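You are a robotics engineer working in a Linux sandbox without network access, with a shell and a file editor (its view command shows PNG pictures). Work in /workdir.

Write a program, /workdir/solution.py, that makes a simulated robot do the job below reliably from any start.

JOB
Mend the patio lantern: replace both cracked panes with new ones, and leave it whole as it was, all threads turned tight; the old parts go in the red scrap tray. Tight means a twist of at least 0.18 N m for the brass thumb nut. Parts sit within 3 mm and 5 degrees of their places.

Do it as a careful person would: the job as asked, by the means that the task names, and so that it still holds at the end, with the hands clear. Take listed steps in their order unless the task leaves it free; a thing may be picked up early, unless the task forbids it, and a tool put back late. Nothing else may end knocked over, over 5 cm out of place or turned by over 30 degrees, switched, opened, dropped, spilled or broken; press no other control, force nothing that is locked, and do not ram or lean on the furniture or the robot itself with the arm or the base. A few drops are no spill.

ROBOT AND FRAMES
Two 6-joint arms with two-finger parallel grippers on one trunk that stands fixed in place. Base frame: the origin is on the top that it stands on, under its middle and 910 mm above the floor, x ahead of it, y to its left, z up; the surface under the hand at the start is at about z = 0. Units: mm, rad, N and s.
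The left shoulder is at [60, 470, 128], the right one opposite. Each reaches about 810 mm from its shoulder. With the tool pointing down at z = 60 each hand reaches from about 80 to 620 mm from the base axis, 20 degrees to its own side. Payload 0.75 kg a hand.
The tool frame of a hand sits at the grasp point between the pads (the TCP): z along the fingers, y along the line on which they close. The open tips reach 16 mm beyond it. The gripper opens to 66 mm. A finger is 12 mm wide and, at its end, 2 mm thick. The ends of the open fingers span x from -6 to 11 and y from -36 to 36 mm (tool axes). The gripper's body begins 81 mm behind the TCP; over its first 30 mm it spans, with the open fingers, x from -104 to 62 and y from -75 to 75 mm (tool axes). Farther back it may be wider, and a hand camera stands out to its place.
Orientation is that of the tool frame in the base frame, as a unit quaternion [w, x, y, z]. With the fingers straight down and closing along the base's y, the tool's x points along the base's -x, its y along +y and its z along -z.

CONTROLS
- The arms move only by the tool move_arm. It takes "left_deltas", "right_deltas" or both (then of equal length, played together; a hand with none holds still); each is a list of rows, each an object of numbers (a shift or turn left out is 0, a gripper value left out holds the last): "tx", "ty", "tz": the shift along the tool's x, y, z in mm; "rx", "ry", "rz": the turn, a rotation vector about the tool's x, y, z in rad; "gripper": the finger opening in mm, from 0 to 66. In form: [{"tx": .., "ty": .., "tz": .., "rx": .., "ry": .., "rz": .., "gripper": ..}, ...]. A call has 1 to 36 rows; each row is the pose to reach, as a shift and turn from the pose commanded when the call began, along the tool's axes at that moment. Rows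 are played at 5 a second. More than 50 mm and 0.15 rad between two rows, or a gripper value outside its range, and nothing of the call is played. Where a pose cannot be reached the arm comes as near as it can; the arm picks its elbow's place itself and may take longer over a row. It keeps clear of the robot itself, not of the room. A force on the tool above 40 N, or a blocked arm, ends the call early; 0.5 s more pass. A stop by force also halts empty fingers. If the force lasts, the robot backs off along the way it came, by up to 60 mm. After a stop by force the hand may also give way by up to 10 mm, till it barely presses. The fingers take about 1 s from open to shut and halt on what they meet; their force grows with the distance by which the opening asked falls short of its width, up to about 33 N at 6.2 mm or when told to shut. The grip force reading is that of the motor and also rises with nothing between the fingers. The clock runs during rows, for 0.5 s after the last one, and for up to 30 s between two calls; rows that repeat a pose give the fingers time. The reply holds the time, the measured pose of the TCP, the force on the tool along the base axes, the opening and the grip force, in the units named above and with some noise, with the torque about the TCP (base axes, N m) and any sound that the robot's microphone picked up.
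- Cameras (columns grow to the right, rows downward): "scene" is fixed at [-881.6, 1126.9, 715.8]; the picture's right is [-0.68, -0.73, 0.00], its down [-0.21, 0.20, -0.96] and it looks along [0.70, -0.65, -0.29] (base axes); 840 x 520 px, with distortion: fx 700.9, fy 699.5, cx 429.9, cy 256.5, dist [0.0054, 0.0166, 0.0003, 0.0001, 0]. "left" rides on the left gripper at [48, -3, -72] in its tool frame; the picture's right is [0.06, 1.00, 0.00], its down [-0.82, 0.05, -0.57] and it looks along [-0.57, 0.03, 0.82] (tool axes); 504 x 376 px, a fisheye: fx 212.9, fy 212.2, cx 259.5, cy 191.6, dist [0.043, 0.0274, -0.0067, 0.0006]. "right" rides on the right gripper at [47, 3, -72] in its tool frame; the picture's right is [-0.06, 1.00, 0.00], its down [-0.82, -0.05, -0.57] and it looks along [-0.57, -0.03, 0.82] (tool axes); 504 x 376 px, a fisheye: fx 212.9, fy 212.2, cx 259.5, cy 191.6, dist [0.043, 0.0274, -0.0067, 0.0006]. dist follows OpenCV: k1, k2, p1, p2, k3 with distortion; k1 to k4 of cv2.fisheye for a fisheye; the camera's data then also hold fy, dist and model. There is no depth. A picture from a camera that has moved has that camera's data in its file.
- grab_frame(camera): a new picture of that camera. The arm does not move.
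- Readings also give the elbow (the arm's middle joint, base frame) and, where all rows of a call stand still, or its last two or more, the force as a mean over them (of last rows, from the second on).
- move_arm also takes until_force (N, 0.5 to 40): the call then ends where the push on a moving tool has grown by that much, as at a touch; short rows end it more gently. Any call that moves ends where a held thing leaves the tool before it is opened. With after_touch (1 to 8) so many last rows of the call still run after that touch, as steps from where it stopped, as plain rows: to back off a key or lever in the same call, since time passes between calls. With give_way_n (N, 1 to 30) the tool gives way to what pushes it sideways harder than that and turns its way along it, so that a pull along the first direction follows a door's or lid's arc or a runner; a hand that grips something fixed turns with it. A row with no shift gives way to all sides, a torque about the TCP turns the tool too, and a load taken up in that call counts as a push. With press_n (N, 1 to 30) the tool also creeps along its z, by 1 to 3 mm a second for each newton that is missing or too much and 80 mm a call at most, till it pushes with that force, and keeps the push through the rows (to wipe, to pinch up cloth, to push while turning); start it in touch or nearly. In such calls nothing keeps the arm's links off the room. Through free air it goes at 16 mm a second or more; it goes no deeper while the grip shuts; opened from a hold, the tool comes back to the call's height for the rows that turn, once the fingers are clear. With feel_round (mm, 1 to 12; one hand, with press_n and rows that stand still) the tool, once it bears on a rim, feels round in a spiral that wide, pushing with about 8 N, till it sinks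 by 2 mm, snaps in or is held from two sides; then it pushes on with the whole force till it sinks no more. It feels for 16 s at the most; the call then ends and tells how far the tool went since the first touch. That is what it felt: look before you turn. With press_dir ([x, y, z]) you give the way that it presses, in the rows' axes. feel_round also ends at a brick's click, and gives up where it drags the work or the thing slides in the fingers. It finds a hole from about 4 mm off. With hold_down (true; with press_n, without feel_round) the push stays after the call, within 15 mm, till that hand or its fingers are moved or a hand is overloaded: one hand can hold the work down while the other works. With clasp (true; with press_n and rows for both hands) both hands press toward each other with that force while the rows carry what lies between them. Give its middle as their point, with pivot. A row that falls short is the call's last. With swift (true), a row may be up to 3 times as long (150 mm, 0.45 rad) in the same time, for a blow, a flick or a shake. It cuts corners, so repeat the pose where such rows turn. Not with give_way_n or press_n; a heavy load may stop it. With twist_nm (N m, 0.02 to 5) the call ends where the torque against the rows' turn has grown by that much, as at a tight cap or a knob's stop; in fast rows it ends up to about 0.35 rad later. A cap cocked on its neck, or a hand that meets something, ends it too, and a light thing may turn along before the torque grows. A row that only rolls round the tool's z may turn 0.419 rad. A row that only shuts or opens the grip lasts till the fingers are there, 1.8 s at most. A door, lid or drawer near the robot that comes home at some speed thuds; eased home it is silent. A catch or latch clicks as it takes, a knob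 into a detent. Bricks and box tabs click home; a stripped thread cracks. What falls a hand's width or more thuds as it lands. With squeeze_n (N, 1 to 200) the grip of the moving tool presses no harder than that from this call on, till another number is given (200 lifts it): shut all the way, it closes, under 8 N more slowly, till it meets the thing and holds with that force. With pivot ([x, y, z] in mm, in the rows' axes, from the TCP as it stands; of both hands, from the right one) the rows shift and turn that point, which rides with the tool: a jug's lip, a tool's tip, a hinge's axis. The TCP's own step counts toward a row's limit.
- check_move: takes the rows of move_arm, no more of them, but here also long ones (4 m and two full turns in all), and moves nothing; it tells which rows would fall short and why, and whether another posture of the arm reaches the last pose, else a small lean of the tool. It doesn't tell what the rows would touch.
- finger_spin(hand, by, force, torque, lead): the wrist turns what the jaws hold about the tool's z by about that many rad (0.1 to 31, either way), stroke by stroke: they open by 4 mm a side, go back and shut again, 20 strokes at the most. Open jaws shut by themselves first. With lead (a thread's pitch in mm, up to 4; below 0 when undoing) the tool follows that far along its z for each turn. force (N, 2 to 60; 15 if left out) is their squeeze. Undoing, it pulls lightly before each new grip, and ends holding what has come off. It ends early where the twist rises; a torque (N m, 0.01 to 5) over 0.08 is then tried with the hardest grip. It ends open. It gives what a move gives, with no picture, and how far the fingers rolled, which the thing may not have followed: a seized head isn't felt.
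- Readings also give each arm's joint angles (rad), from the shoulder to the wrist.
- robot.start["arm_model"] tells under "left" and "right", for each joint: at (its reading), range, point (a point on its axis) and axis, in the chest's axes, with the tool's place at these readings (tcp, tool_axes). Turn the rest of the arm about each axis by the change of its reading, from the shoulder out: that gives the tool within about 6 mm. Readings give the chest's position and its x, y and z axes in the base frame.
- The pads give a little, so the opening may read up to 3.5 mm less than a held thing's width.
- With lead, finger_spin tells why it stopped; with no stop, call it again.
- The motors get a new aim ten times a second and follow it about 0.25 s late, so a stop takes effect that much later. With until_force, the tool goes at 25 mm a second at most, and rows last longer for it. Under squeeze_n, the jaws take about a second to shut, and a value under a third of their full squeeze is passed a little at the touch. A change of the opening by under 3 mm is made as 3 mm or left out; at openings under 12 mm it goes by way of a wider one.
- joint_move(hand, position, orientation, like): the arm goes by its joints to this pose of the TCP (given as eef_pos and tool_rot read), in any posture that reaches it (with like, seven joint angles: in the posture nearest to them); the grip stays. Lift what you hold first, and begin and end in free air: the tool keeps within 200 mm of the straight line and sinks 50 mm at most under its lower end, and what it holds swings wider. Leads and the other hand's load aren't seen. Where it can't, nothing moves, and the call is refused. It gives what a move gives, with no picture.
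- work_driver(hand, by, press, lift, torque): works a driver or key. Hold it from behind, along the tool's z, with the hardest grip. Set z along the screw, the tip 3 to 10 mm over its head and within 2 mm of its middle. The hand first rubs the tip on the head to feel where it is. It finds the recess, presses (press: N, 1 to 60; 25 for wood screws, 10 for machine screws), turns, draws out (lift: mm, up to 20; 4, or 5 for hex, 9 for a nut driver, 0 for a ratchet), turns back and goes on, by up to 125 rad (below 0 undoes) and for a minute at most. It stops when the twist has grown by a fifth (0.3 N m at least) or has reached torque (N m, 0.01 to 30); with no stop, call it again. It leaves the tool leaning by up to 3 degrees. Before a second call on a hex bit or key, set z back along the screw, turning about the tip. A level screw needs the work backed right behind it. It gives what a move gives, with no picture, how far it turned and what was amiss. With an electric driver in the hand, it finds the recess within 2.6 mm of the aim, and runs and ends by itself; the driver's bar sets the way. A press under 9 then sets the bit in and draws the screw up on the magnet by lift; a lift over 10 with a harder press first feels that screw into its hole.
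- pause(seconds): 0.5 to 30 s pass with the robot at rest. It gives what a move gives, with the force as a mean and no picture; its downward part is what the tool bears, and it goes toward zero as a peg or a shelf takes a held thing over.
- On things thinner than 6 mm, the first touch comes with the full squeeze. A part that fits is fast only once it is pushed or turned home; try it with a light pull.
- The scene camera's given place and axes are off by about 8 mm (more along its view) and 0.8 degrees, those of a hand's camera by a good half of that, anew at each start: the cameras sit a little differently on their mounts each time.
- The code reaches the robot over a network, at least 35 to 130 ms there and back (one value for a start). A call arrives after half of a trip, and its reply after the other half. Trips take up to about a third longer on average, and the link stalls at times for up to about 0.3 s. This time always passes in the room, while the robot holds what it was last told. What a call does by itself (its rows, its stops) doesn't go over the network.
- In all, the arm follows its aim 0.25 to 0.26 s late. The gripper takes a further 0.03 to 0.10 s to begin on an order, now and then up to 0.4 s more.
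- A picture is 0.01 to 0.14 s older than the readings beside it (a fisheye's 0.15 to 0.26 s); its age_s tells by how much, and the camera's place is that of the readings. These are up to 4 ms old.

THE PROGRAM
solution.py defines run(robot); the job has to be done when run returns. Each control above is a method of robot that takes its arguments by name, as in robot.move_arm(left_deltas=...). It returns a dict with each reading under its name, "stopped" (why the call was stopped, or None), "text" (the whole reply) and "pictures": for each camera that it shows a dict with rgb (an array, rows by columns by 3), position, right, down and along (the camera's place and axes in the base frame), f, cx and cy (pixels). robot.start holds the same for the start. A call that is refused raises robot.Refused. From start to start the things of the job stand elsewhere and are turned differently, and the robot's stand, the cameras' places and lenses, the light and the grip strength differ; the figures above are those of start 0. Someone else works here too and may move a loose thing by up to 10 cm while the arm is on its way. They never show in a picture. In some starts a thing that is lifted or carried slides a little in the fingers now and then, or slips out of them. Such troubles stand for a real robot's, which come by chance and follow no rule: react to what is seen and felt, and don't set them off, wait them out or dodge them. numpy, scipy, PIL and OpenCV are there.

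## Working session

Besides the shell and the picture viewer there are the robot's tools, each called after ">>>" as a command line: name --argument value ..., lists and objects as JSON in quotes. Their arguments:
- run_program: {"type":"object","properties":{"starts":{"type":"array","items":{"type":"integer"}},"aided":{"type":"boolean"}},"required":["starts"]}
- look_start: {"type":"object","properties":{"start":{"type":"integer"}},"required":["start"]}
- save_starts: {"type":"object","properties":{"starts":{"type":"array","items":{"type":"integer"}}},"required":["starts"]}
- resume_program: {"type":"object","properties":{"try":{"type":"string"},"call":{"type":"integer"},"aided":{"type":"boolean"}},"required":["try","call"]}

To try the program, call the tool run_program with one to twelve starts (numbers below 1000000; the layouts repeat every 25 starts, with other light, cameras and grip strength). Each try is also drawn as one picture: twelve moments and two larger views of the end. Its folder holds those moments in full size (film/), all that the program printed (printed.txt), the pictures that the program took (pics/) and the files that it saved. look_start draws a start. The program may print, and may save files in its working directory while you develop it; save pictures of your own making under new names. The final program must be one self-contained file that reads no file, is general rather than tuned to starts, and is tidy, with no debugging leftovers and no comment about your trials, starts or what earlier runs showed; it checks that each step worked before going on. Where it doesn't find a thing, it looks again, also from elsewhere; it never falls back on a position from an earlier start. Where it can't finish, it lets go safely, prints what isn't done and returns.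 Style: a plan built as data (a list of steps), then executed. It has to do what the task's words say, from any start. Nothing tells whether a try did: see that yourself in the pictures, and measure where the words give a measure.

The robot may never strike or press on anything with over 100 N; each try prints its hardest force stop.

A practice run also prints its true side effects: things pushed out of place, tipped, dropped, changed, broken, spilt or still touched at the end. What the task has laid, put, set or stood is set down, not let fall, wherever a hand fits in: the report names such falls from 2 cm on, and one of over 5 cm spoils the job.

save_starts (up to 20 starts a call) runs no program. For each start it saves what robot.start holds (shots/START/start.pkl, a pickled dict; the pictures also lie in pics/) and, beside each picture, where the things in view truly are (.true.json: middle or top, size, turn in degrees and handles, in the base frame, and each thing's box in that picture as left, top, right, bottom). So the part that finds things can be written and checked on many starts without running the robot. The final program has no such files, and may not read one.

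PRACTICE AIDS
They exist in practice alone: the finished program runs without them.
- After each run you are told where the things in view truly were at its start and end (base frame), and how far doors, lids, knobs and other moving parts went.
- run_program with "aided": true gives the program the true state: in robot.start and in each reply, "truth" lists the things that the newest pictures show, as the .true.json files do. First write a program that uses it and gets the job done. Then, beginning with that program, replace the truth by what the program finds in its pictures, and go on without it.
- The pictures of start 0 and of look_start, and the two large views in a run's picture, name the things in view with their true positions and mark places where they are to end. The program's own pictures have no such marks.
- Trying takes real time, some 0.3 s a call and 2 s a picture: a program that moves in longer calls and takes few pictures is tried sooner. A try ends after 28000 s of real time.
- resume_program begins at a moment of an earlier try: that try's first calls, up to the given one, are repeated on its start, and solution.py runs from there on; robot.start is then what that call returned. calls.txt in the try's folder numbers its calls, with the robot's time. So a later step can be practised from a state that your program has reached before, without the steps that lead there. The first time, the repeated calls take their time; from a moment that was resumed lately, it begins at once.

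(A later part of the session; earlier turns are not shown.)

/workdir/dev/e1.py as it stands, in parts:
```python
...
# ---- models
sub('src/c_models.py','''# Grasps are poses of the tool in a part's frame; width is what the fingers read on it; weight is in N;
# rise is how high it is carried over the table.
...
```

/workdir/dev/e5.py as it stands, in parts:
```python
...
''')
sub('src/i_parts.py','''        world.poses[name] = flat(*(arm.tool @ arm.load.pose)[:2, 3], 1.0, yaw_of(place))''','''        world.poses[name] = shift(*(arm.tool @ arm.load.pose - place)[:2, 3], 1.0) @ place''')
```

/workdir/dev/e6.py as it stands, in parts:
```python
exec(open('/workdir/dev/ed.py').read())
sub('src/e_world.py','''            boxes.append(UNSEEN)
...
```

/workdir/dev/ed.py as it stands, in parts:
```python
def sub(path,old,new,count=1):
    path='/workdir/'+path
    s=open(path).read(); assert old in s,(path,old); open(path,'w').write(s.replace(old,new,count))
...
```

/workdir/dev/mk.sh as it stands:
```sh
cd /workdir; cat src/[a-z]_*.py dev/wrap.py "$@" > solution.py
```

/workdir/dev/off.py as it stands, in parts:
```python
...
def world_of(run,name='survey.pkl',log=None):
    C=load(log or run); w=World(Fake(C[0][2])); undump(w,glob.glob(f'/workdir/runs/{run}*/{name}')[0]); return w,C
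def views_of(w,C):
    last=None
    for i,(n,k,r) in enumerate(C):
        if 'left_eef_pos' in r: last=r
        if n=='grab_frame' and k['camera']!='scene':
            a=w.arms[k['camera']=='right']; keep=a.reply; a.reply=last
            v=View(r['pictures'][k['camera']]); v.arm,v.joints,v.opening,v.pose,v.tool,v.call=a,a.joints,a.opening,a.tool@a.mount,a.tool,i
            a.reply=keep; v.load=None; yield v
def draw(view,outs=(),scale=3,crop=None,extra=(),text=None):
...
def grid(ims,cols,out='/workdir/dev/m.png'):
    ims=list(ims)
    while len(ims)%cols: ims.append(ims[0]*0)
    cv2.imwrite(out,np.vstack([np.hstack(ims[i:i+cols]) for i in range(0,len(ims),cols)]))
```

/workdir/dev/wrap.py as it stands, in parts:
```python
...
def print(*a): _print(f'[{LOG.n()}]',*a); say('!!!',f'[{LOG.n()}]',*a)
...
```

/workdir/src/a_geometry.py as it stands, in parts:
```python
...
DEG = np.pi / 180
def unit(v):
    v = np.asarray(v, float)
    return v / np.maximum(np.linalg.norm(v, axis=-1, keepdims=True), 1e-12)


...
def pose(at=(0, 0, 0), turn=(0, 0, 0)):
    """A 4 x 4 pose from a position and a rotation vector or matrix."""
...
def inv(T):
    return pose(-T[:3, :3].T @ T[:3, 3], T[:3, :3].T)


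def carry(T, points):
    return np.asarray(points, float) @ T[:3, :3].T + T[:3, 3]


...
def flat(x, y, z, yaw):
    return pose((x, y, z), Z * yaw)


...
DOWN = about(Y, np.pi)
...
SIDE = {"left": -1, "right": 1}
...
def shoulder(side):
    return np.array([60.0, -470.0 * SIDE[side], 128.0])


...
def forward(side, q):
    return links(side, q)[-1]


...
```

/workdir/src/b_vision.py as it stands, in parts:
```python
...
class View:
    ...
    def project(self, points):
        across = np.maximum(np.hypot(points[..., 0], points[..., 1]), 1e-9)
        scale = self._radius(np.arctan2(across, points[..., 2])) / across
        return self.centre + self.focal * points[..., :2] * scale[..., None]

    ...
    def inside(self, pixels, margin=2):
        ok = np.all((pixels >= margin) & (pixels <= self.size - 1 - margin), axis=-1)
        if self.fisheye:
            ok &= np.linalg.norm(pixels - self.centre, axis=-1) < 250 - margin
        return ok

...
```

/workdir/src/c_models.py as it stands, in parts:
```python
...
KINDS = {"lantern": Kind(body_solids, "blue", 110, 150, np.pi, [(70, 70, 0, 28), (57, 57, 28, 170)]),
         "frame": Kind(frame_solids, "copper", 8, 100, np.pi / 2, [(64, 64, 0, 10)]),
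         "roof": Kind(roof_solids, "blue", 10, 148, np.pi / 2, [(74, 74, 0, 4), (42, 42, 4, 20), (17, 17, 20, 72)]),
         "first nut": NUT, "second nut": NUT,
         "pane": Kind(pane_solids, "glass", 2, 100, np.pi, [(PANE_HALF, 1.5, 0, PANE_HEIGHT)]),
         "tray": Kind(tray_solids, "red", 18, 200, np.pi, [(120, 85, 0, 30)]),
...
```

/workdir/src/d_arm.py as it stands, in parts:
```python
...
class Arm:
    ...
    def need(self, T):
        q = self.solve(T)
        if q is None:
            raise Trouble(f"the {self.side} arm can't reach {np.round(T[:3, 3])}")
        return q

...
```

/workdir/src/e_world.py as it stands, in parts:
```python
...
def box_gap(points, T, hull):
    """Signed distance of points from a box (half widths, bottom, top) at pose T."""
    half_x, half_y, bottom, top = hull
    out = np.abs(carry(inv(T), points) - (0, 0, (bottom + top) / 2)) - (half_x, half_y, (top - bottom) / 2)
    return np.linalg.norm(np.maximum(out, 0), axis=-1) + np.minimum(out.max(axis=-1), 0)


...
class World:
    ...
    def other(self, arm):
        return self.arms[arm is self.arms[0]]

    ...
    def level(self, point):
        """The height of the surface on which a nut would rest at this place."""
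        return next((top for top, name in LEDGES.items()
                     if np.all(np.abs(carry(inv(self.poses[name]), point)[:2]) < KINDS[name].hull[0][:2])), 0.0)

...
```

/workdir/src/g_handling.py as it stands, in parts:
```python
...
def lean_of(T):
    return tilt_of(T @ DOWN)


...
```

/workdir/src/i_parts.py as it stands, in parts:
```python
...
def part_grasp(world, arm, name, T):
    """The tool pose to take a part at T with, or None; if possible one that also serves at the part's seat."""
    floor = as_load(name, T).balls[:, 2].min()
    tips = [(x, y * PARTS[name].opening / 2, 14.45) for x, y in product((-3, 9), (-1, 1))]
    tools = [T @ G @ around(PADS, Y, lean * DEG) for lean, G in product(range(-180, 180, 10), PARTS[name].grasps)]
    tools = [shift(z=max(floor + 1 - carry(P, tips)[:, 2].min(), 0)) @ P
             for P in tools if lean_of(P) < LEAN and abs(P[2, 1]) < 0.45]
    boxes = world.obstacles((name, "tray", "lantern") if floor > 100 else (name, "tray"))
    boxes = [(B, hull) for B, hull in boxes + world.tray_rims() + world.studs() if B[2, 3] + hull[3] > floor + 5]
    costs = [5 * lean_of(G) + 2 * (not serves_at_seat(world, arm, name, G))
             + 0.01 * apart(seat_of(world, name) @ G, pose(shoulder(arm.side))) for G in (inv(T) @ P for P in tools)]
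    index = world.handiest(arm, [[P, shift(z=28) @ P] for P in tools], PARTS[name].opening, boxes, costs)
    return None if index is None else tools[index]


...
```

>>> run_program --starts '[51,57,58,59]' --aided true

```text
start 51: the program ran to its end; ended at 530 s after 234 calls; force stops 0; side effects: none; picture: runs/041_start51/film.png
truly, at the start (base frame, mm): patio lantern middle [159.0, -4.0, 85.0], turned 84.0 degrees; lantern pane middle [227.0, -209.0, 65.0], turned 88.0 degrees; lantern pane middle [174.0, -207.0, 65.0], turned 88.0 degrees; lantern pane middle [110.0, 1.0, 85.0], turned 84.0 degrees; lantern pane middle [154.0, -53.0, 85.0], turned 174.0 degrees; lantern frame middle [159.0, -4.0, 148.0], turned 84.0 degrees; lantern roof middle [159.0, -4.0, 189.0], turned 84.0 degrees; brass thumb nut middle [206.0, -61.0, 165.0], turned 84.0 degrees; brass thumb nut middle [112.0, 54.0, 165.0], turned 84.0 degrees; cracked pane middle [209.0, -9.0, 85.0], turned 84.0 degrees; cracked pane middle [164.0, 46.0, 85.0], turned 174.0 degrees; scrap tray top [235.0, 238.0, 4.0], turned 100.0 degrees; red scrap tray middle [235.0, 238.0, 15.0], turned 100.0 degrees; pane block middle [201.0, -208.0, 17.0], turned 88.0 degrees
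truly, at the end (base frame, mm): patio lantern middle [230.0, -54.0, 85.0], turned 0.0 degrees; lantern pane middle [227.0, -209.0, 65.0], turned 88.0 degrees; lantern pane middle [174.0, -207.0, 65.0], turned 88.0 degrees; lantern pane middle [230.0, -4.0, 85.0], turned 0.0 degrees; lantern pane middle [180.0, -54.0, 85.0], turned 90.0 degrees; lantern frame middle [230.0, -54.0, 148.0], turned 0.0 degrees; lantern roof middle [230.0, -54.0, 189.0], turned 0.0 degrees; brass thumb nut middle [177.0, -106.0, 165.0], turned 0.0 degrees; brass thumb nut middle [257.0, 4.0, 166.0], turned 14.0 degrees; cracked pane middle [229.0, -104.0, 85.0], turned 0.0 degrees; cracked pane middle [280.0, -54.0, 85.0], turned 90.0 degrees; scrap tray top [235.0, 238.0, 4.0], turned 100.0 degrees; red scrap tray middle [235.0, 238.0, 15.0], turned 100.0 degrees; pane block middle [201.0, -208.0, 17.0], turned 88.0 degrees
[214] gather 0: the left hand can't get at the first nut
[218] gather 0: the left hand can't get at the first nut
[222] gather 0: the left hand can't get at the first nut
[226] gather 0: the left hand can't get at the first nut
[230] gather 0: the left hand can't get at the first nut
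[234] gather 0: the left hand can't get at the first nut

start 57: the program ran to its end; ended at 499 s after 206 calls; force stops 0; side effects: none; picture: runs/041_start57/film.png
truly, at the start (base frame, mm): patio lantern middle [76.0, 163.0, 85.0], turned -59.0 degrees; lantern pane middle [231.0, 350.0, 65.0], turned -71.0 degrees; lantern pane middle [282.0, 367.0, 65.0], turned -71.0 degrees; lantern pane middle [118.0, 189.0, 85.0], turned -59.0 degrees; lantern pane middle [49.0, 206.0, 85.0], turned 31.0 degrees; lantern frame middle [76.0, 163.0, 148.0], turned -59.0 degrees; lantern roof middle [76.0, 163.0, 189.0], turned -59.0 degrees; brass thumb nut middle [3.0, 180.0, 165.0], turned -59.0 degrees; brass thumb nut middle [148.0, 146.0, 165.0], turned -59.0 degrees; cracked pane middle [102.0, 120.0, 85.0], turned 31.0 degrees; scrap tray top [223.0, -149.0, 4.0], turned -90.0 degrees; pane block middle [257.0, 359.0, 17.0], turned -71.0 degrees
truly, at the end (base frame, mm): patio lantern middle [203.0, 125.0, 85.0], turned 37.0 degrees; lantern pane middle [231.0, 350.0, 65.0], turned -71.0 degrees; lantern pane middle [282.0, 367.0, 65.0], turned -71.0 degrees; lantern pane middle [173.0, 165.0, 85.0], turned 37.0 degrees; lantern frame middle [203.0, 125.0, 148.0], turned 37.0 degrees; lantern roof middle [203.0, 125.0, 189.0], turned 37.0 degrees; brass thumb nut middle [213.0, 67.0, 166.0], turned 45.0 degrees; brass thumb nut middle [213.0, 199.0, 165.0], turned 37.0 degrees; cracked pane middle [233.0, 85.0, 85.0], turned 37.0 degrees; cracked pane middle [243.0, 156.0, 85.0], turned 127.0 degrees; scrap tray top [223.0, -149.0, 4.0], turned -90.0 degrees; pane block middle [257.0, 359.0, 17.0], turned -71.0 degrees
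[186] gather 0: the right hand can't get at the first nut
[190] gather 0: the right hand can't get at the first nut
[194] gather 0: the right hand can't get at the first nut
[198] gather 0: the right hand can't get at the first nut
[202] gather 0: the right hand can't get at the first nut
[206] gather 0: the right hand can't get at the first nut

start 58: the program ran to its end; ended at 399 s after 154 calls; force stops 0; side effects: none; picture: runs/041_start58/film.png
truly, at the start (base frame, mm): patio lantern middle [202.0, -149.0, 85.0], turned -152.0 degrees; lantern pane middle [221.0, 62.0, 65.0], turned -96.0 degrees; lantern pane middle [274.0, 56.0, 65.0], turned -96.0 degrees; lantern pane middle [225.0, -193.0, 85.0], turned -152.0 degrees; lantern pane middle [246.0, -126.0, 85.0], turned -62.0 degrees; lantern frame middle [202.0, -149.0, 148.0], turned -152.0 degrees; lantern roof middle [202.0, -149.0, 189.0], turned -152.0 degrees; brass thumb nut middle [224.0, -78.0, 165.0], turned -152.0 degrees; brass thumb nut middle [180.0, -220.0, 165.0], turned -152.0 degrees; cracked pane middle [178.0, -105.0, 85.0], turned -152.0 degrees; cracked pane middle [158.0, -173.0, 85.0], turned -62.0 degrees; scrap tray top [289.0, -431.0, 4.0], turned -85.0 degrees; red scrap tray middle [289.0, -431.0, 15.0], turned -85.0 degrees
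truly, at the end (base frame, mm): patio lantern middle [202.0, -149.0, 85.0], turned -152.0 degrees; lantern pane middle [221.0, 62.0, 65.0], turned -96.0 degrees; lantern pane middle [274.0, 56.0, 65.0], turned -96.0 degrees; lantern pane middle [225.0, -193.0, 85.0], turned -152.0 degrees; lantern pane middle [246.0, -126.0, 85.0], turned -62.0 degrees; lantern frame middle [202.0, -149.0, 148.0], turned -152.0 degrees; lantern roof middle [202.0, -149.0, 189.0], turned -152.0 degrees; brass thumb nut middle [202.0, -87.0, 166.0], turned -131.0 degrees; brass thumb nut middle [180.0, -220.0, 165.0], turned -152.0 degrees; cracked pane middle [178.0, -105.0, 85.0], turned -152.0 degrees; cracked pane middle [158.0, -173.0, 85.0], turned -62.0 degrees; scrap tray top [289.0, -431.0, 4.0], turned -85.0 degrees; red scrap tray middle [289.0, -431.0, 15.0], turned -85.0 degrees
[134] gather 0: the left hand can't get at the first nut
[138] gather 0: the left hand can't get at the first nut
[142] gather 0: the left hand can't get at the first nut
[146] gather 0: the left hand can't get at the first nut
[150] gather 0: the left hand can't get at the first nut
[154] gather 0: the left hand can't get at the first nut

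start 59: the program ran to its end; ended at 473 s after 174 calls; force stops 0; side effects: none; picture: runs/041_start59/film.png
truly, at the start (base frame, mm): patio lantern middle [259.0, -8.0, 85.0], turned 1.0 degrees; lantern pane middle [208.0, -216.0, 65.0], turned 87.0 degrees; lantern pane middle [155.0, -214.0, 65.0], turned 87.0 degrees; lantern pane middle [258.0, 42.0, 85.0], turned 1.0 degrees; lantern pane middle [209.0, -9.0, 85.0], turned 91.0 degrees; lantern frame middle [259.0, -8.0, 148.0], turned 1.0 degrees; lantern roof middle [259.0, -8.0, 189.0], turned 1.0 degrees; brass thumb nut middle [208.0, -62.0, 165.0], turned 1.0 degrees; brass thumb nut middle [310.0, 45.0, 165.0], turned 1.0 degrees; cracked pane middle [260.0, -58.0, 85.0], turned 1.0 degrees; cracked pane middle [309.0, -7.0, 85.0], turned 91.0 degrees; scrap tray top [268.0, 256.0, 4.0], turned 119.0 degrees; pane block middle [181.0, -215.0, 17.0], turned 87.0 degrees; red scrap tray middle [268.0, 256.0, 15.0], turned 119.0 degrees
truly, at the end (base frame, mm): patio lantern middle [280.0, -60.0, 85.0], turned -37.0 degrees; lantern pane middle [208.0, -216.0, 65.0], turned 87.0 degrees; lantern pane middle [155.0, -214.0, 65.0], turned 87.0 degrees; lantern pane middle [310.0, -20.0, 85.0], turned -37.0 degrees; lantern pane middle [240.0, -31.0, 85.0], turned 53.0 degrees; lantern frame middle [280.0, -60.0, 148.0], turned -37.0 degrees; lantern roof middle [280.0, -60.0, 189.0], turned -37.0 degrees; brass thumb nut middle [206.0, -71.0, 165.0], turned -37.0 degrees; brass thumb nut middle [338.0, -35.0, 166.0], turned 127.0 degrees; cracked pane middle [250.0, -101.0, 85.0], turned -37.0 degrees; cracked pane middle [320.0, -90.0, 85.0], turned 53.0 degrees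; scrap tray top [268.0, 256.0, 4.0], turned 119.0 degrees; red scrap tray middle [268.0, 256.0, 15.0], turned 119.0 degrees; pane block middle [181.0, -215.0, 17.0], turned 87.0 degrees
[154] gather 0: the left hand can't get at the first nut
[158] gather 0: the left hand can't get at the first nut
[162] gather 0: the left hand can't get at the first nut
[166] gather 0: the left hand can't get at the first nut
[170] gather 0: the left hand can't get at the first nut
[174] gather 0: the left hand can't get at the first nut
```

```bash
cd /workdir && for s in 51 58; do cut -c1-230 runs/041_start$s/out.txt | sed -n '/=== STEP 3/,$p' | grep -v "resisting_twist\|descend\|felt" | head -24; done; cat > dev/t67.py <<'EOF'
exec(open('/workdir/dev/off.py').read())
ims=[]
for s in (51,57,58,59):
    w,C=world_of(f'041_start{s}','step20.pkl')
    V=list(views_of(w,C))
    v=V[-1]
    t=[t for t in C[v.call][2]['truth'] if 'nut' in t['name']]
    print(s,[(x['centre'],x['tilt']) for x in t])
    t=max(t,key=lambda x:x['centre'][2])
    c=v.project(carry(inv(v.pose),t['centre'])).round().astype(int)
    ims.append(draw(v,scale=5,crop=(c[0]-60,c[1]-50,c[0]+60,c[1]+50),text=s))
grid(ims,2)
EOF
python3 dev/t67.py
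```

```text
=== STEP 3 call 134 t 308: take off the first nut
[138 t319] recognise right lantern (223.8,-53.1,1.6 yaw 1.0 tilt 0.4) q 1.00 n 195 <patio lantern [228.0, -52.0, 85.0] 1.0 0> 
[145 t330] approach right lantern at (276.2,1.4,176.6 yaw -95.2 tilt 0.0) err [-0.68 -0.05 -0.02 -0.06 -0.21  0.04] q [ 1.16  0.62  0.83 -0.04  1.68  2.74] 
[180 t405] comes_free True 0.2 
[181 t406] seize right first nut F [2.4 5.  4. ] o 24.9 
[182 t409] free_place right first nut (420.0,-80.0,0.0 yaw 180.0 tilt 0.0) lean 0 
[185 t414] measure_load True first nut in hand [ 0.32 -0.09 18.14 -0.02  0.1  -0.01] 
[194 t423] touch_down 2.1 at (420.2,-79.7,2.1 yaw -180.0 tilt 0.2) 
[199 t430] match_nut right d 148 s 0.97 (419.1,-79.4,0.0 yaw 0.0 tilt 0.0) mid [419.09 -79.36   8.5 ] <brass thumb nut [177.0, -106.0, 165.0] 0.0 0> <brass thumb nut [423.0, -79.0, 9.0] -4.0 0> 
=== END call 199 t 430
[202 t438] match_nut right d 144 s 0.97 (421.6,-79.1,0.0 yaw 0.0 tilt 0.0) mid [421.62 -79.14   8.5 ] <brass thumb nut [177.0, -106.0, 165.0] 0.0 0> <brass thumb nut [423.0, -79.0, 9.0] -4.0 0> 
[205 t445] approach right first nut at (421.6,-79.1,18.5 yaw 45.0 tilt 0.0) err [-0.41  0.26  0.15  0.08  0.06  0.09] q [ 0.84  0.75  1.13 -0.04  1.25 -0.02] 
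[206 t446] seize right first nut F [5.  5.3 2. ] o 24.9 
DROPPED 0 [253.48   3.83 190.08] [0. 0. 0.]
=== STEP 20 call 210
[213 t462] match_nut right d 285 s 0.89 (253.8,3.5,157.0 yaw 0.0 tilt 0.0) mid [253.78   3.47 165.5 ] <brass thumb nut [177.0, -106.0, 165.0] 0.0 0> <brass thumb nut [257.0, 4.0, 166.0] 14.0 0> 
!!! [214] gather 0: the left hand can't get at the first nut
[217 t475] match_nut right d 281 s 0.89 (254.4,4.1,157.0 yaw 0.0 tilt 0.0) mid [254.36   4.07 165.5 ] <brass thumb nut [177.0, -106.0, 165.0] 0.0 0> <brass thumb nut [257.0, 4.0, 166.0] 14.0 0> 
!!! [218] gather 0: the left hand can't get at the first nut
[221 t488] match_nut right d 280 s 0.89 (254.6,3.9,157.0 yaw 0.0 tilt 0.0) mid [254.63   3.89 165.5 ] <brass thumb nut [177.0, -106.0, 165.0] 0.0 0> <brass thumb nut [257.0, 4.0, 166.0] 14.0 0> 
!!! [222] gather 0: the left hand can't get at the first nut
[225 t500] match_nut right d 283 s 0.89 (254.7,3.9,157.0 yaw 0.0 tilt 0.0) mid [254.69   3.88 165.5 ] <brass thumb nut [177.0, -106.0, 165.0] 0.0 0> <brass thumb nut [257.0, 4.0, 166.0] 14.0 0> 
!!! [226] gather 0: the left hand can't get at the first nut
[229 t511] match_nut right d 279 s 0.89 (254.7,4.1,157.0 yaw 0.0 tilt 0.0) mid [254.72   4.13 165.5 ] <brass thumb nut [177.0, -106.0, 165.0] 0.0 0> <brass thumb nut [257.0, 4.0, 166.0] 14.0 0> 
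=== STEP 3 call 68 t 154: take off the first nut
[71 t192] recognise right lantern (199.9,-147.7,1.9 yaw 26.7 tilt 0.3) q 1.00 n 135 <patio lantern [202.0, -149.0, 85.0] -152.0 0> 
[72 t195] approach right lantern at (223.0,-76.2,177.1 yaw -88.4 tilt 0.0) err [-0.4  -0.03  0.77 -0.12 -0.06 -0.02] q [ 1.22  0.23  1.44 -0.07  1.43  2.75] 
[102 t264] comes_free True -0.4 
[103 t265] seize right first nut F [-0.8 -1.1 -0.9] o 23.2 
[104 t267] free_place right first nut (400.0,-290.0,0.0 yaw 180.0 tilt 0.0) lean 0 
[107 t274] measure_load True first nut in hand [ 0.18 -0.01 18.46 -0.37  0.86  0.  ] 
[116 t283] touch_down 2.8 at (400.6,-289.7,2.8 yaw 179.7 tilt 0.0) 
[121 t290] match_nut right d 150 s 0.96 (398.6,-289.7,0.0 yaw 0.0 tilt 0.0) mid [ 398.64 -289.67    8.5 ] <brass thumb nut [403.0, -287.0, 9.0] -158.0 0> <brass thumb nut [180.0, -220.0, 165.0] -152.0 0> 
=== END call 121 t 290
[124 t298] match_nut right d 147 s 0.96 (401.0,-289.2,0.0 yaw 0.0 tilt 0.0) mid [ 400.99 -289.25    8.5 ] <brass thumb nut [403.0, -287.0, 9.0] -158.0 0> <brass thumb nut [180.0, -220.0, 165.0] -152.0 0> 
[125 t302] approach right first nut at (401.0,-289.2,18.5 yaw 45.0 tilt 0.0) err [ 0.36 -0.63  0.06 -0.02  0.03  0.07] q [ 0.53  0.3   1.92 -0.07  0.89 -0.27] 
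[126 t303] seize right first nut F [ 0.6  1.  -0.3] o 23.0 
DROPPED 0 [201.47 -83.85 190.56] [0. 0. 0.]
=== STEP 20 call 130
[133 t319] match_nut right d 286 s 0.90 (200.4,-83.7,157.0 yaw 0.0 tilt 0.0) mid [200.36 -83.73 165.5 ] <brass thumb nut [202.0, -87.0, 166.0] -131.0 0> <brass thumb nut [180.0, -220.0, 165.0] -152.0 0> 
!!! [134] gather 0: the left hand can't get at the first nut
[137 t334] match_nut right d 279 s 0.90 (200.8,-83.5,157.0 yaw 0.0 tilt 0.0) mid [200.8  -83.52 165.5 ] <brass thumb nut [202.0, -87.0, 166.0] -131.0 0> <brass thumb nut [180.0, -220.0, 165.0] -152.0 0> 
!!! [138] gather 0: the left hand can't get at the first nut
[141 t348] match_nut right d 282 s 0.90 (200.5,-83.4,157.0 yaw 0.0 tilt 0.0) mid [200.48 -83.42 165.5 ] <brass thumb nut [202.0, -87.0, 166.0] -131.0 0> <brass thumb nut [180.0, -220.0, 165.0] -152.0 0> 
!!! [142] gather 0: the left hand can't get at the first nut
[145 t364] match_nut right d 281 s 0.90 (200.6,-83.4,157.0 yaw 0.0 tilt 0.0) mid [200.55 -83.35 165.5 ] <brass thumb nut [202.0, -87.0, 166.0] -131.0 0> <brass thumb nut [180.0, -220.0, 165.0] -152.0 0> 
!!! [146] gather 0: the left hand can't get at the first nut
[149 t377] match_nut right d 276 s 0.90 (200.3,-83.7,157.0 yaw 0.0 tilt 0.0) mid [200.29 -83.66 165.5 ] <brass thumb nut [202.0, -87.0, 166.0] -131.0 0> <brass thumb nut [180.0, -220.0, 165.0] -152.0 0> 
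51 [([177.0, -106.0, 165.0], 0), ([257.0, 4.0, 166.0], 0)]
57 [([213.0, 67.0, 166.0], 0), ([213.0, 199.0, 165.0], 0)]
58 [([202.0, -87.0, 166.0], 0), ([180.0, -220.0, 165.0], 0)]
59 [([206.0, -71.0, 165.0], 0), ([338.0, -35.0, 166.0], 0)]
```

View /workdir/dev/m.png

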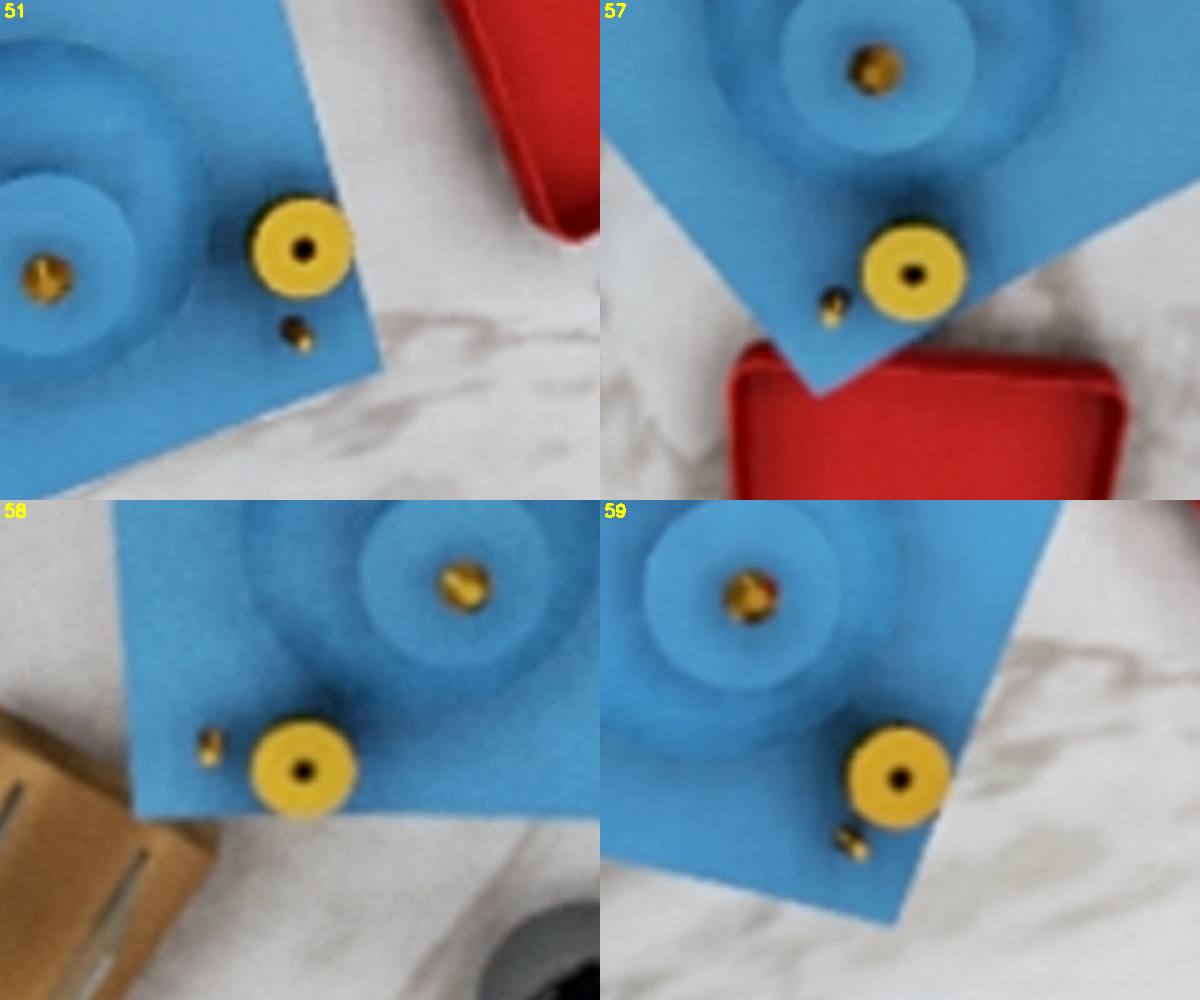

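```bash
cd /workdir && cat > dev/t68.py <<'EOF'
exec(open('/workdir/dev/off.py').read())
ims=[]
for s in (58,):
    w,C=world_of(f'041_start{s}','step3.pkl')
    L=w.poses['lantern']
    V=[v for v in views_of(w,C) if v.call<68]
    def el(v):
        e=v.pose[:3,3]-carry(L,Z*165); return np.degrees(np.arcsin(e[2]/np.linalg.norm(e)))
    V=[v for v in V if v.inside(v.project(carry(inv(v.pose)@L,Z*180)),70)]
    for v in sorted(V,key=el)[:4]:
        c=v.project(carry(inv(v.pose)@L,Z*180)).round().astype(int)
        side=unit(np.cross(Z,v.pose[:3,3]-L[:3,3]))
        pts=[L[:3,3]+side*r*sg+Z*(153+z) for r,z in ((42,4),(42,10),(42,20),(30,20),(17,20),(17,57)) for sg in (1,-1)]
        ims.append(draw(v,scale=5,crop=(c[0]-60,c[1]-50,c[0]+60,c[1]+50),text=f'{el(v):.0f}',extra=v.project(carry(inv(v.pose),pts))))
grid(ims,2)
EOF
python3 dev/t68.py
```

```text
(no output)
```

View /workdir/dev/m.png

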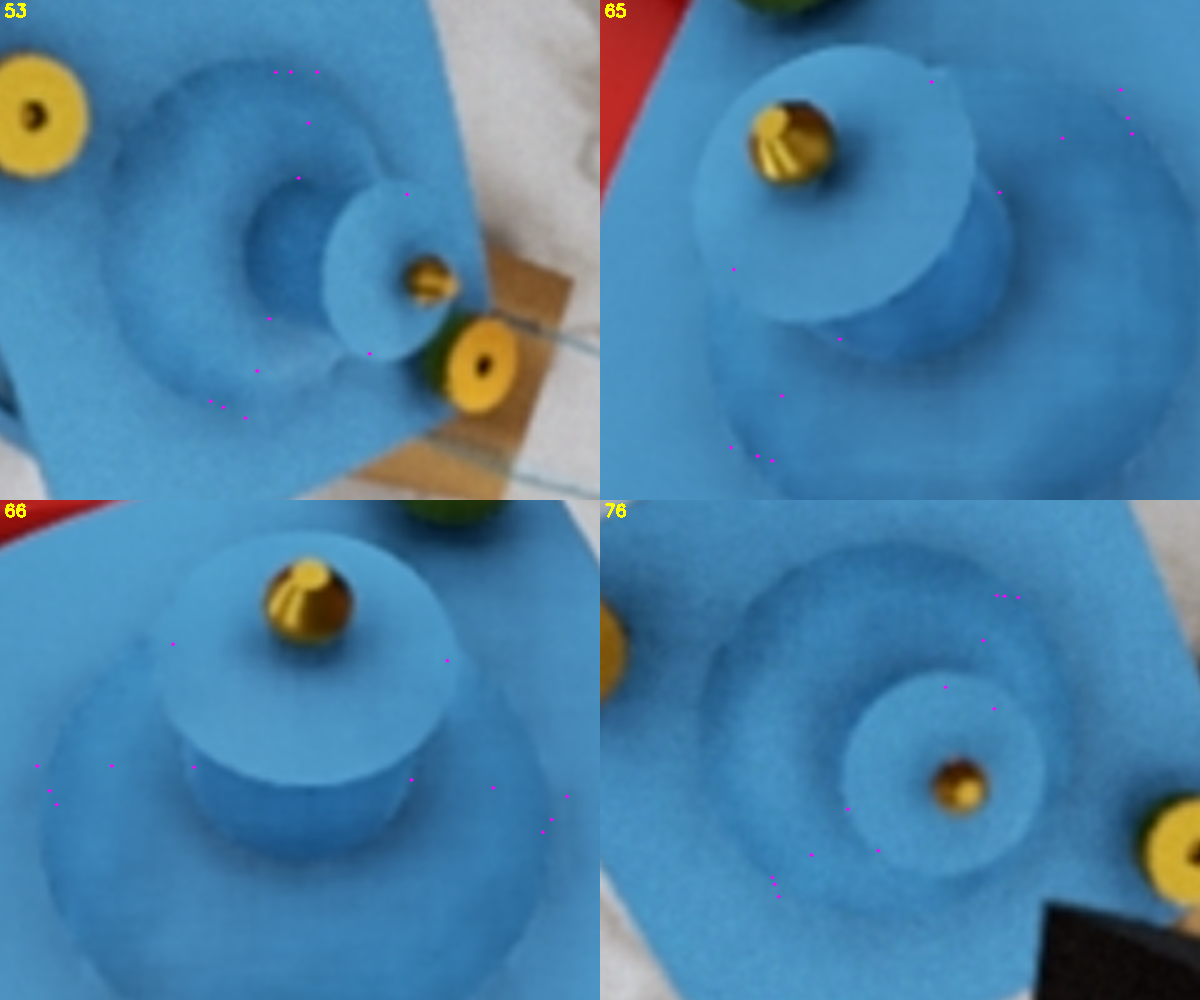

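```bash
cd /workdir && cat > dev/e7.py <<'EOF'
exec(open('/workdir/dev/ed.py').read())
sub('src/c_models.py','''np.pi / 2, [(74, 74, 0, 4), (42, 42, 4, 20), (17, 17, 20, 72)]),''','''np.pi / 2,
                      [(74, 74, 0, 4), (39, 16, 4, 20), (30, 30, 4, 20), (16, 39, 4, 20), (17, 17, 20, 72)]),''')
sub('src/i_parts.py','''PARTS[name].opening, boxes, costs)''','''PARTS[name].opening, boxes, costs, 1.5)''')
EOF
python3 dev/e7.py; cat > dev/t69.py <<'EOF'
exec(open('/workdir/dev/off.py').read())
s=int(sys.argv[1])
w,C=world_of(f'041_start{s}','step20.pkl')
L=w.poses['lantern']; name='first nut'
def setq(arm,q):
    T=forward(arm.side,q); s=SIDE[arm.side]
    x,y,z,w=Rotation.from_matrix(T[:3,:3]).as_quat()
    arm.reply=dict(arm.reply); arm.reply[arm.side+'_eef_pos']=T[:3,3].tolist(); arm.reply[arm.side+'_tool_rot']=[w,x,y,z]
    qq=q*[s,1,1,s,1,s]; arm.reply[arm.side+'_joint angles']=np.insert(qq,2,0).tolist()
for a in w.arms: setq(a,a.need(pose(shoulder(a.side)+(250,0,210))@DOWN))
def can(T):
    w.poses[name]=T
    for i,a in enumerate((w.worker,w.other(w.worker))):
        G=part_grasp(w,a,name,T)
        if G is not None: return (str(int(round(lean_of(G)/DEG/10))) if i==0 else 'abcde'[int(round(lean_of(G)/DEG/10))])
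    return '#'
t0=time.time()
print('roof')
for y in range(70,-1,-10):
    print(''.join((can(flat(*carry(L,(x,y,0))[:2],157,0)) if np.hypot(x,y)>52 and np.hypot(x-52.5,y-52.5)>15 else '.') for x in range(0,71,10)))
print(time.time()-t0)
print('table')
for x in range(560,0,-45):
    row=''
    for y in range(400,-501,-45):
        p=np.array([x,y,0.]); lv=w.level(p)
        near=min(box_gap(p+Z*5,w.poses[n],KINDS[n].hull[0]) for n in ('lantern','block'))
        row+= '.' if near<12 else can(flat(x,y,lv,0))
    print(x,row,flush=True)
print(time.time()-t0)
EOF
python3 dev/t69.py 51 > dev/o1.txt & python3 dev/t69.py 58; wait; cat dev/o1.txt
```

```text
roof
11000000
1000...0
..00...0
....0..0
.....000
.....000
......00
......00
3.2350916862487793
table
560 ##eeeeeee#444444#####
515 ddddddddd33333333####
470 cbbbbbb44211111111222
425 aaaaaaa32100000000000
380 aaaaaa4310000000000#0
335 aaaaaabc3101231000000
290 aaaaabd...33#.3000000
245 aaaaab....#...#200000
200 baaaaa....#....3#1122
155 ddaaaaa####....#12333
110 ##bbbbccc###.###1####
65 ##cccddde############
20 ###deee########3#####
53.80517888069153
roof
00000011
0000...0
..00...0
....0..0
.....000
.....000
......00
......00
2.9933199882507324
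table
560 ###eeeeee4444444#####
515 #dddddddd333333333###
470 cbbbbbb44211111112222
425 aaaaaa432100000000000
380 aaaaaa421000000000000
335 aaaabaaacd33310000000
290 aabaaaab#...#31100000
245 aaaaaaabe.......10000
200 baaaaacb#.......21122
155 dcbcaaad#.......#3333
110 ###bbbcd#############
65 ##dccdde#######2#####
20 ###dee#########3#####
53.90048050880432
```

```bash
cd /workdir && sh dev/mk.sh dev/x4.py
```

```text
(no output)
```

>>> run_program --starts '[51,57,58,59]' --aided true

```text
start 51: the program ran to its end; ended at 253 s after 113 calls; force stops 0; side effects: none; picture: runs/042_start51/film.png
truly, at the start (base frame, mm): patio lantern middle [159.0, -4.0, 85.0], turned 84.0 degrees; lantern pane middle [227.0, -209.0, 65.0], turned 88.0 degrees; lantern pane middle [174.0, -207.0, 65.0], turned 88.0 degrees; lantern pane middle [110.0, 1.0, 85.0], turned 84.0 degrees; lantern pane middle [154.0, -53.0, 85.0], turned 174.0 degrees; lantern frame middle [159.0, -4.0, 148.0], turned 84.0 degrees; lantern roof middle [159.0, -4.0, 189.0], turned 84.0 degrees; brass thumb nut middle [206.0, -61.0, 165.0], turned 84.0 degrees; brass thumb nut middle [112.0, 54.0, 165.0], turned 84.0 degrees; cracked pane middle [209.0, -9.0, 85.0], turned 84.0 degrees; cracked pane middle [164.0, 46.0, 85.0], turned 174.0 degrees; scrap tray top [235.0, 238.0, 4.0], turned 100.0 degrees; red scrap tray middle [235.0, 238.0, 15.0], turned 100.0 degrees; pane block middle [201.0, -208.0, 17.0], turned 88.0 degrees
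truly, at the end (base frame, mm): patio lantern middle [193.0, -9.0, 85.0], turned 34.0 degrees; lantern pane middle [227.0, -209.0, 65.0], turned 88.0 degrees; lantern pane middle [174.0, -207.0, 65.0], turned 88.0 degrees; lantern pane middle [165.0, 33.0, 85.0], turned 34.0 degrees; lantern pane middle [151.0, -37.0, 85.0], turned 124.0 degrees; lantern frame middle [193.0, -9.0, 148.0], turned 34.0 degrees; lantern roof middle [193.0, -9.0, 189.0], turned 34.0 degrees; brass thumb nut middle [178.0, -82.0, 165.0], turned 34.0 degrees; brass thumb nut middle [207.0, 64.0, 165.0], turned 34.0 degrees; cracked pane middle [220.0, -50.0, 85.0], turned 34.0 degrees; cracked pane middle [234.0, 19.0, 85.0], turned 124.0 degrees; scrap tray top [235.0, 238.0, 4.0], turned 100.0 degrees; pane block middle [201.0, -208.0, 17.0], turned 88.0 degrees; red scrap tray middle [235.0, 238.0, 15.0], turned 100.0 degrees; leaflet middle [-183.0, -132.0, 133.0], turned 87.0 degrees
[108] walk the lantern within reach: the right arm can't get above [189. -10. 195.]
[109] walk the lantern within reach: the right arm can't get above [189.  -9. 195.]
[110] walk the lantern within reach: the right arm can't get above [189.  -9. 196.]
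[111] walk the lantern within reach: the right arm can't get above [189.  -9. 196.]
[112] walk the lantern within reach: the right arm can't get above [189.  -9. 196.]
[113] walk the lantern within reach: the right arm can't get above [189.  -9. 196.]
[113] GAVE UP at 2
[113] FAILED rld, arm, name, world.poses[name]) is None:
                                    ~~~~~~~~~~~^^^^^^
KeyError: 'first nut'

start 57: the program ran to its end; ended at 560 s after 246 calls; force stops 0; side effects: none; picture: runs/042_start57/film.png
truly, at the start (base frame, mm): patio lantern middle [76.0, 163.0, 85.0], turned -59.0 degrees; lantern pane middle [231.0, 350.0, 65.0], turned -71.0 degrees; lantern pane middle [282.0, 367.0, 65.0], turned -71.0 degrees; lantern pane middle [118.0, 189.0, 85.0], turned -59.0 degrees; lantern pane middle [49.0, 206.0, 85.0], turned 31.0 degrees; lantern frame middle [76.0, 163.0, 148.0], turned -59.0 degrees; lantern roof middle [76.0, 163.0, 189.0], turned -59.0 degrees; brass thumb nut middle [3.0, 180.0, 165.0], turned -59.0 degrees; brass thumb nut middle [148.0, 146.0, 165.0], turned -59.0 degrees; cracked pane middle [102.0, 120.0, 85.0], turned 31.0 degrees; scrap tray top [223.0, -149.0, 4.0], turned -90.0 degrees; pane block middle [257.0, 359.0, 17.0], turned -71.0 degrees
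truly, at the end (base frame, mm): patio lantern middle [203.0, 125.0, 85.0], turned 37.0 degrees; lantern pane middle [231.0, 350.0, 65.0], turned -71.0 degrees; lantern pane middle [282.0, 367.0, 65.0], turned -71.0 degrees; lantern pane middle [173.0, 165.0, 85.0], turned 37.0 degrees; lantern frame middle [203.0, 125.0, 148.0], turned 37.0 degrees; lantern roof middle [203.0, 125.0, 189.0], turned 37.0 degrees; brass thumb nut middle [83.0, 48.0, 12.0], turned -22.0 degrees; brass thumb nut middle [213.0, 199.0, 165.0], turned 37.0 degrees; cracked pane middle [233.0, 85.0, 85.0], turned 37.0 degrees; cracked pane middle [243.0, 156.0, 85.0], turned 127.0 degrees; scrap tray top [223.0, -149.0, 4.0], turned -90.0 degrees; pane block middle [257.0, 359.0, 17.0], turned -71.0 degrees
[226] gather 1: the right hand can't get at the first nut
[230] gather 1: the right hand can't get at the first nut
[234] gather 1: the right hand can't get at the first nut
[238] gather 1: the right hand can't get at the first nut
[242] gather 1: the right hand can't get at the first nut
[246] gather 1: the right hand can't get at the first nut

start 58: the program ran to its end; ended at 466 s after 197 calls; force stops 0; side effects: none; picture: runs/042_start58/film.png
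truly, at the start (base frame, mm): patio lantern middle [202.0, -149.0, 85.0], turned -152.0 degrees; lantern pane middle [221.0, 62.0, 65.0], turned -96.0 degrees; lantern pane middle [274.0, 56.0, 65.0], turned -96.0 degrees; lantern pane middle [225.0, -193.0, 85.0], turned -152.0 degrees; lantern pane middle [246.0, -126.0, 85.0], turned -62.0 degrees; lantern frame middle [202.0, -149.0, 148.0], turned -152.0 degrees; lantern roof middle [202.0, -149.0, 189.0], turned -152.0 degrees; brass thumb nut middle [224.0, -78.0, 165.0], turned -152.0 degrees; brass thumb nut middle [180.0, -220.0, 165.0], turned -152.0 degrees; cracked pane middle [178.0, -105.0, 85.0], turned -152.0 degrees; cracked pane middle [158.0, -173.0, 85.0], turned -62.0 degrees; scrap tray top [289.0, -431.0, 4.0], turned -85.0 degrees; red scrap tray middle [289.0, -431.0, 15.0], turned -85.0 degrees
truly, at the end (base frame, mm): patio lantern middle [202.0, -149.0, 85.0], turned -152.0 degrees; lantern pane middle [221.0, 62.0, 65.0], turned -96.0 degrees; lantern pane middle [274.0, 57.0, 65.0], turned -96.0 degrees; lantern pane middle [225.0, -193.0, 85.0], turned -152.0 degrees; lantern pane middle [246.0, -126.0, 85.0], turned -62.0 degrees; lantern frame middle [202.0, -149.0, 148.0], turned -152.0 degrees; lantern roof middle [202.0, -149.0, 189.0], turned -152.0 degrees; brass thumb nut middle [106.0, -41.0, 12.0], turned -115.0 degrees; brass thumb nut middle [180.0, -220.0, 165.0], turned -152.0 degrees; cracked pane middle [178.0, -105.0, 85.0], turned -152.0 degrees; cracked pane middle [158.0, -173.0, 85.0], turned -62.0 degrees; scrap tray top [289.0, -431.0, 4.0], turned -85.0 degrees; red scrap tray middle [289.0, -431.0, 15.0], turned -85.0 degrees
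[177] gather 1: the left hand can't get at the first nut
[181] gather 1: the left hand can't get at the first nut
[185] gather 1: the left hand can't get at the first nut
[189] gather 1: the left hand can't get at the first nut
[193] gather 1: the left hand can't get at the first nut
[197] gather 1: the left hand can't get at the first nut

start 59: the program ran to its end; ended at 809 s after 344 calls; force stops 0; side effects: none; picture: runs/042_start59/film.png
truly, at the start (base frame, mm): patio lantern middle [259.0, -8.0, 85.0], turned 1.0 degrees; lantern pane middle [208.0, -216.0, 65.0], turned 87.0 degrees; lantern pane middle [155.0, -214.0, 65.0], turned 87.0 degrees; lantern pane middle [258.0, 42.0, 85.0], turned 1.0 degrees; lantern pane middle [209.0, -9.0, 85.0], turned 91.0 degrees; lantern frame middle [259.0, -8.0, 148.0], turned 1.0 degrees; lantern roof middle [259.0, -8.0, 189.0], turned 1.0 degrees; brass thumb nut middle [208.0, -62.0, 165.0], turned 1.0 degrees; brass thumb nut middle [310.0, 45.0, 165.0], turned 1.0 degrees; cracked pane middle [260.0, -58.0, 85.0], turned 1.0 degrees; cracked pane middle [309.0, -7.0, 85.0], turned 91.0 degrees; scrap tray top [268.0, 256.0, 4.0], turned 119.0 degrees; pane block middle [181.0, -215.0, 17.0], turned 87.0 degrees; red scrap tray middle [268.0, 256.0, 15.0], turned 119.0 degrees
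truly, at the end (base frame, mm): patio lantern middle [279.0, -70.0, 85.0], turned -43.0 degrees; lantern pane middle [208.0, -216.0, 65.0], turned 87.0 degrees; lantern pane middle [155.0, -214.0, 65.0], turned 87.0 degrees; lantern pane middle [313.0, -34.0, 85.0], turned -43.0 degrees; lantern pane middle [242.0, -36.0, 85.0], turned 47.0 degrees; lantern frame middle [279.0, -70.0, 148.0], turned -43.0 degrees; lantern roof middle [279.0, -70.0, 189.0], turned -43.0 degrees; brass thumb nut middle [204.0, -72.0, 165.0], turned -43.0 degrees; brass thumb nut middle [261.0, -162.0, 12.0], turned 136.0 degrees; cracked pane middle [244.0, -107.0, 85.0], turned -43.0 degrees; cracked pane middle [315.0, -104.0, 85.0], turned 47.0 degrees; scrap tray top [268.0, 256.0, 4.0], turned 119.0 degrees; red scrap tray middle [268.0, 256.0, 15.0], turned 119.0 degrees; pane block middle [181.0, -215.0, 17.0], turned 87.0 degrees
[275] drop 2: the fingers don't get round the first nut
[324] gather 2: the left hand can't get at the first nut
[328] gather 2: the left hand can't get at the first nut
[332] gather 2: the left hand can't get at the first nut
[336] gather 2: the left hand can't get at the first nut
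[340] gather 2: the left hand can't get at the first nut
[344] gather 2: the left hand can't get at the first nut
```

```bash
cd /workdir && ls && wc -l src/*.py && ls dev | head -100 && ls runs | tail -20
```

```text
dev
out.txt
pics
runs
shots
solution.py
src
start0
   148 src/a_geometry.py
   293 src/b_vision.py
   115 src/c_models.py
   226 src/d_arm.py
   173 src/e_world.py
   322 src/f_finding.py
   184 src/g_handling.py
   162 src/h_walking.py
   245 src/i_parts.py
   284 src/j_panes.py
    28 src/k_plan.py
    64 src/l_run.py
  2244 total
D.pkl
L.pkl
base0.py
cur.py
e1.py
e2.py
e3.py
e30.py
e31.py
e32.py
e33.py
e34.py
e35.py
e36.py
e4.py
e5.py
e6.py
e7.py
ed.py
exp1.py
exp10.py
exp11.py
exp12.py
exp13.py
exp14.py
exp15.py
exp16.py
exp2.py
exp3.py
exp4.py
exp5.py
exp6.py
exp7.py
exp8.py
exp9.py
exp_common.py
fallen.png
full.py
layouts.py
lib.py
m.png
mk.sh
mont.py
nutm.py
nuts.pkl
o1.txt
o2.txt
off.py
p_body.py
p_feel.py
p_trim.py
panes.pkl
rec.py
res.py
sc0.png
sc1.png
show.py
src_v1
src_v2
src_v3
src_v4
src_v5
src_v6
t1.py
t10.py
t11.py
t12.py
t13.py
t14.py
t2.py
t20.py
t21.py
t22.py
t23.py
t24.py
t25.py
t26.py
t27.py
t28.py
t3.py
t30.py
t31.py
t32.py
t33.py
t34.py
t35.py
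t4.py
t40.py
t5.py
t50.py
t51.py
t52.py
t53.py
t54.py
t6.py
t60.py
t61.py
t62.py
t63.py
t64.py
035_start55
035_start56
035_start57
035_start58
035_start59
035_start60
035_start61
036_start56
037_start56
038_start50
039_start50
040_start50
041_start51
041_start57
041_start58
041_start59
042_start51
042_start57
042_start58
042_start59
```

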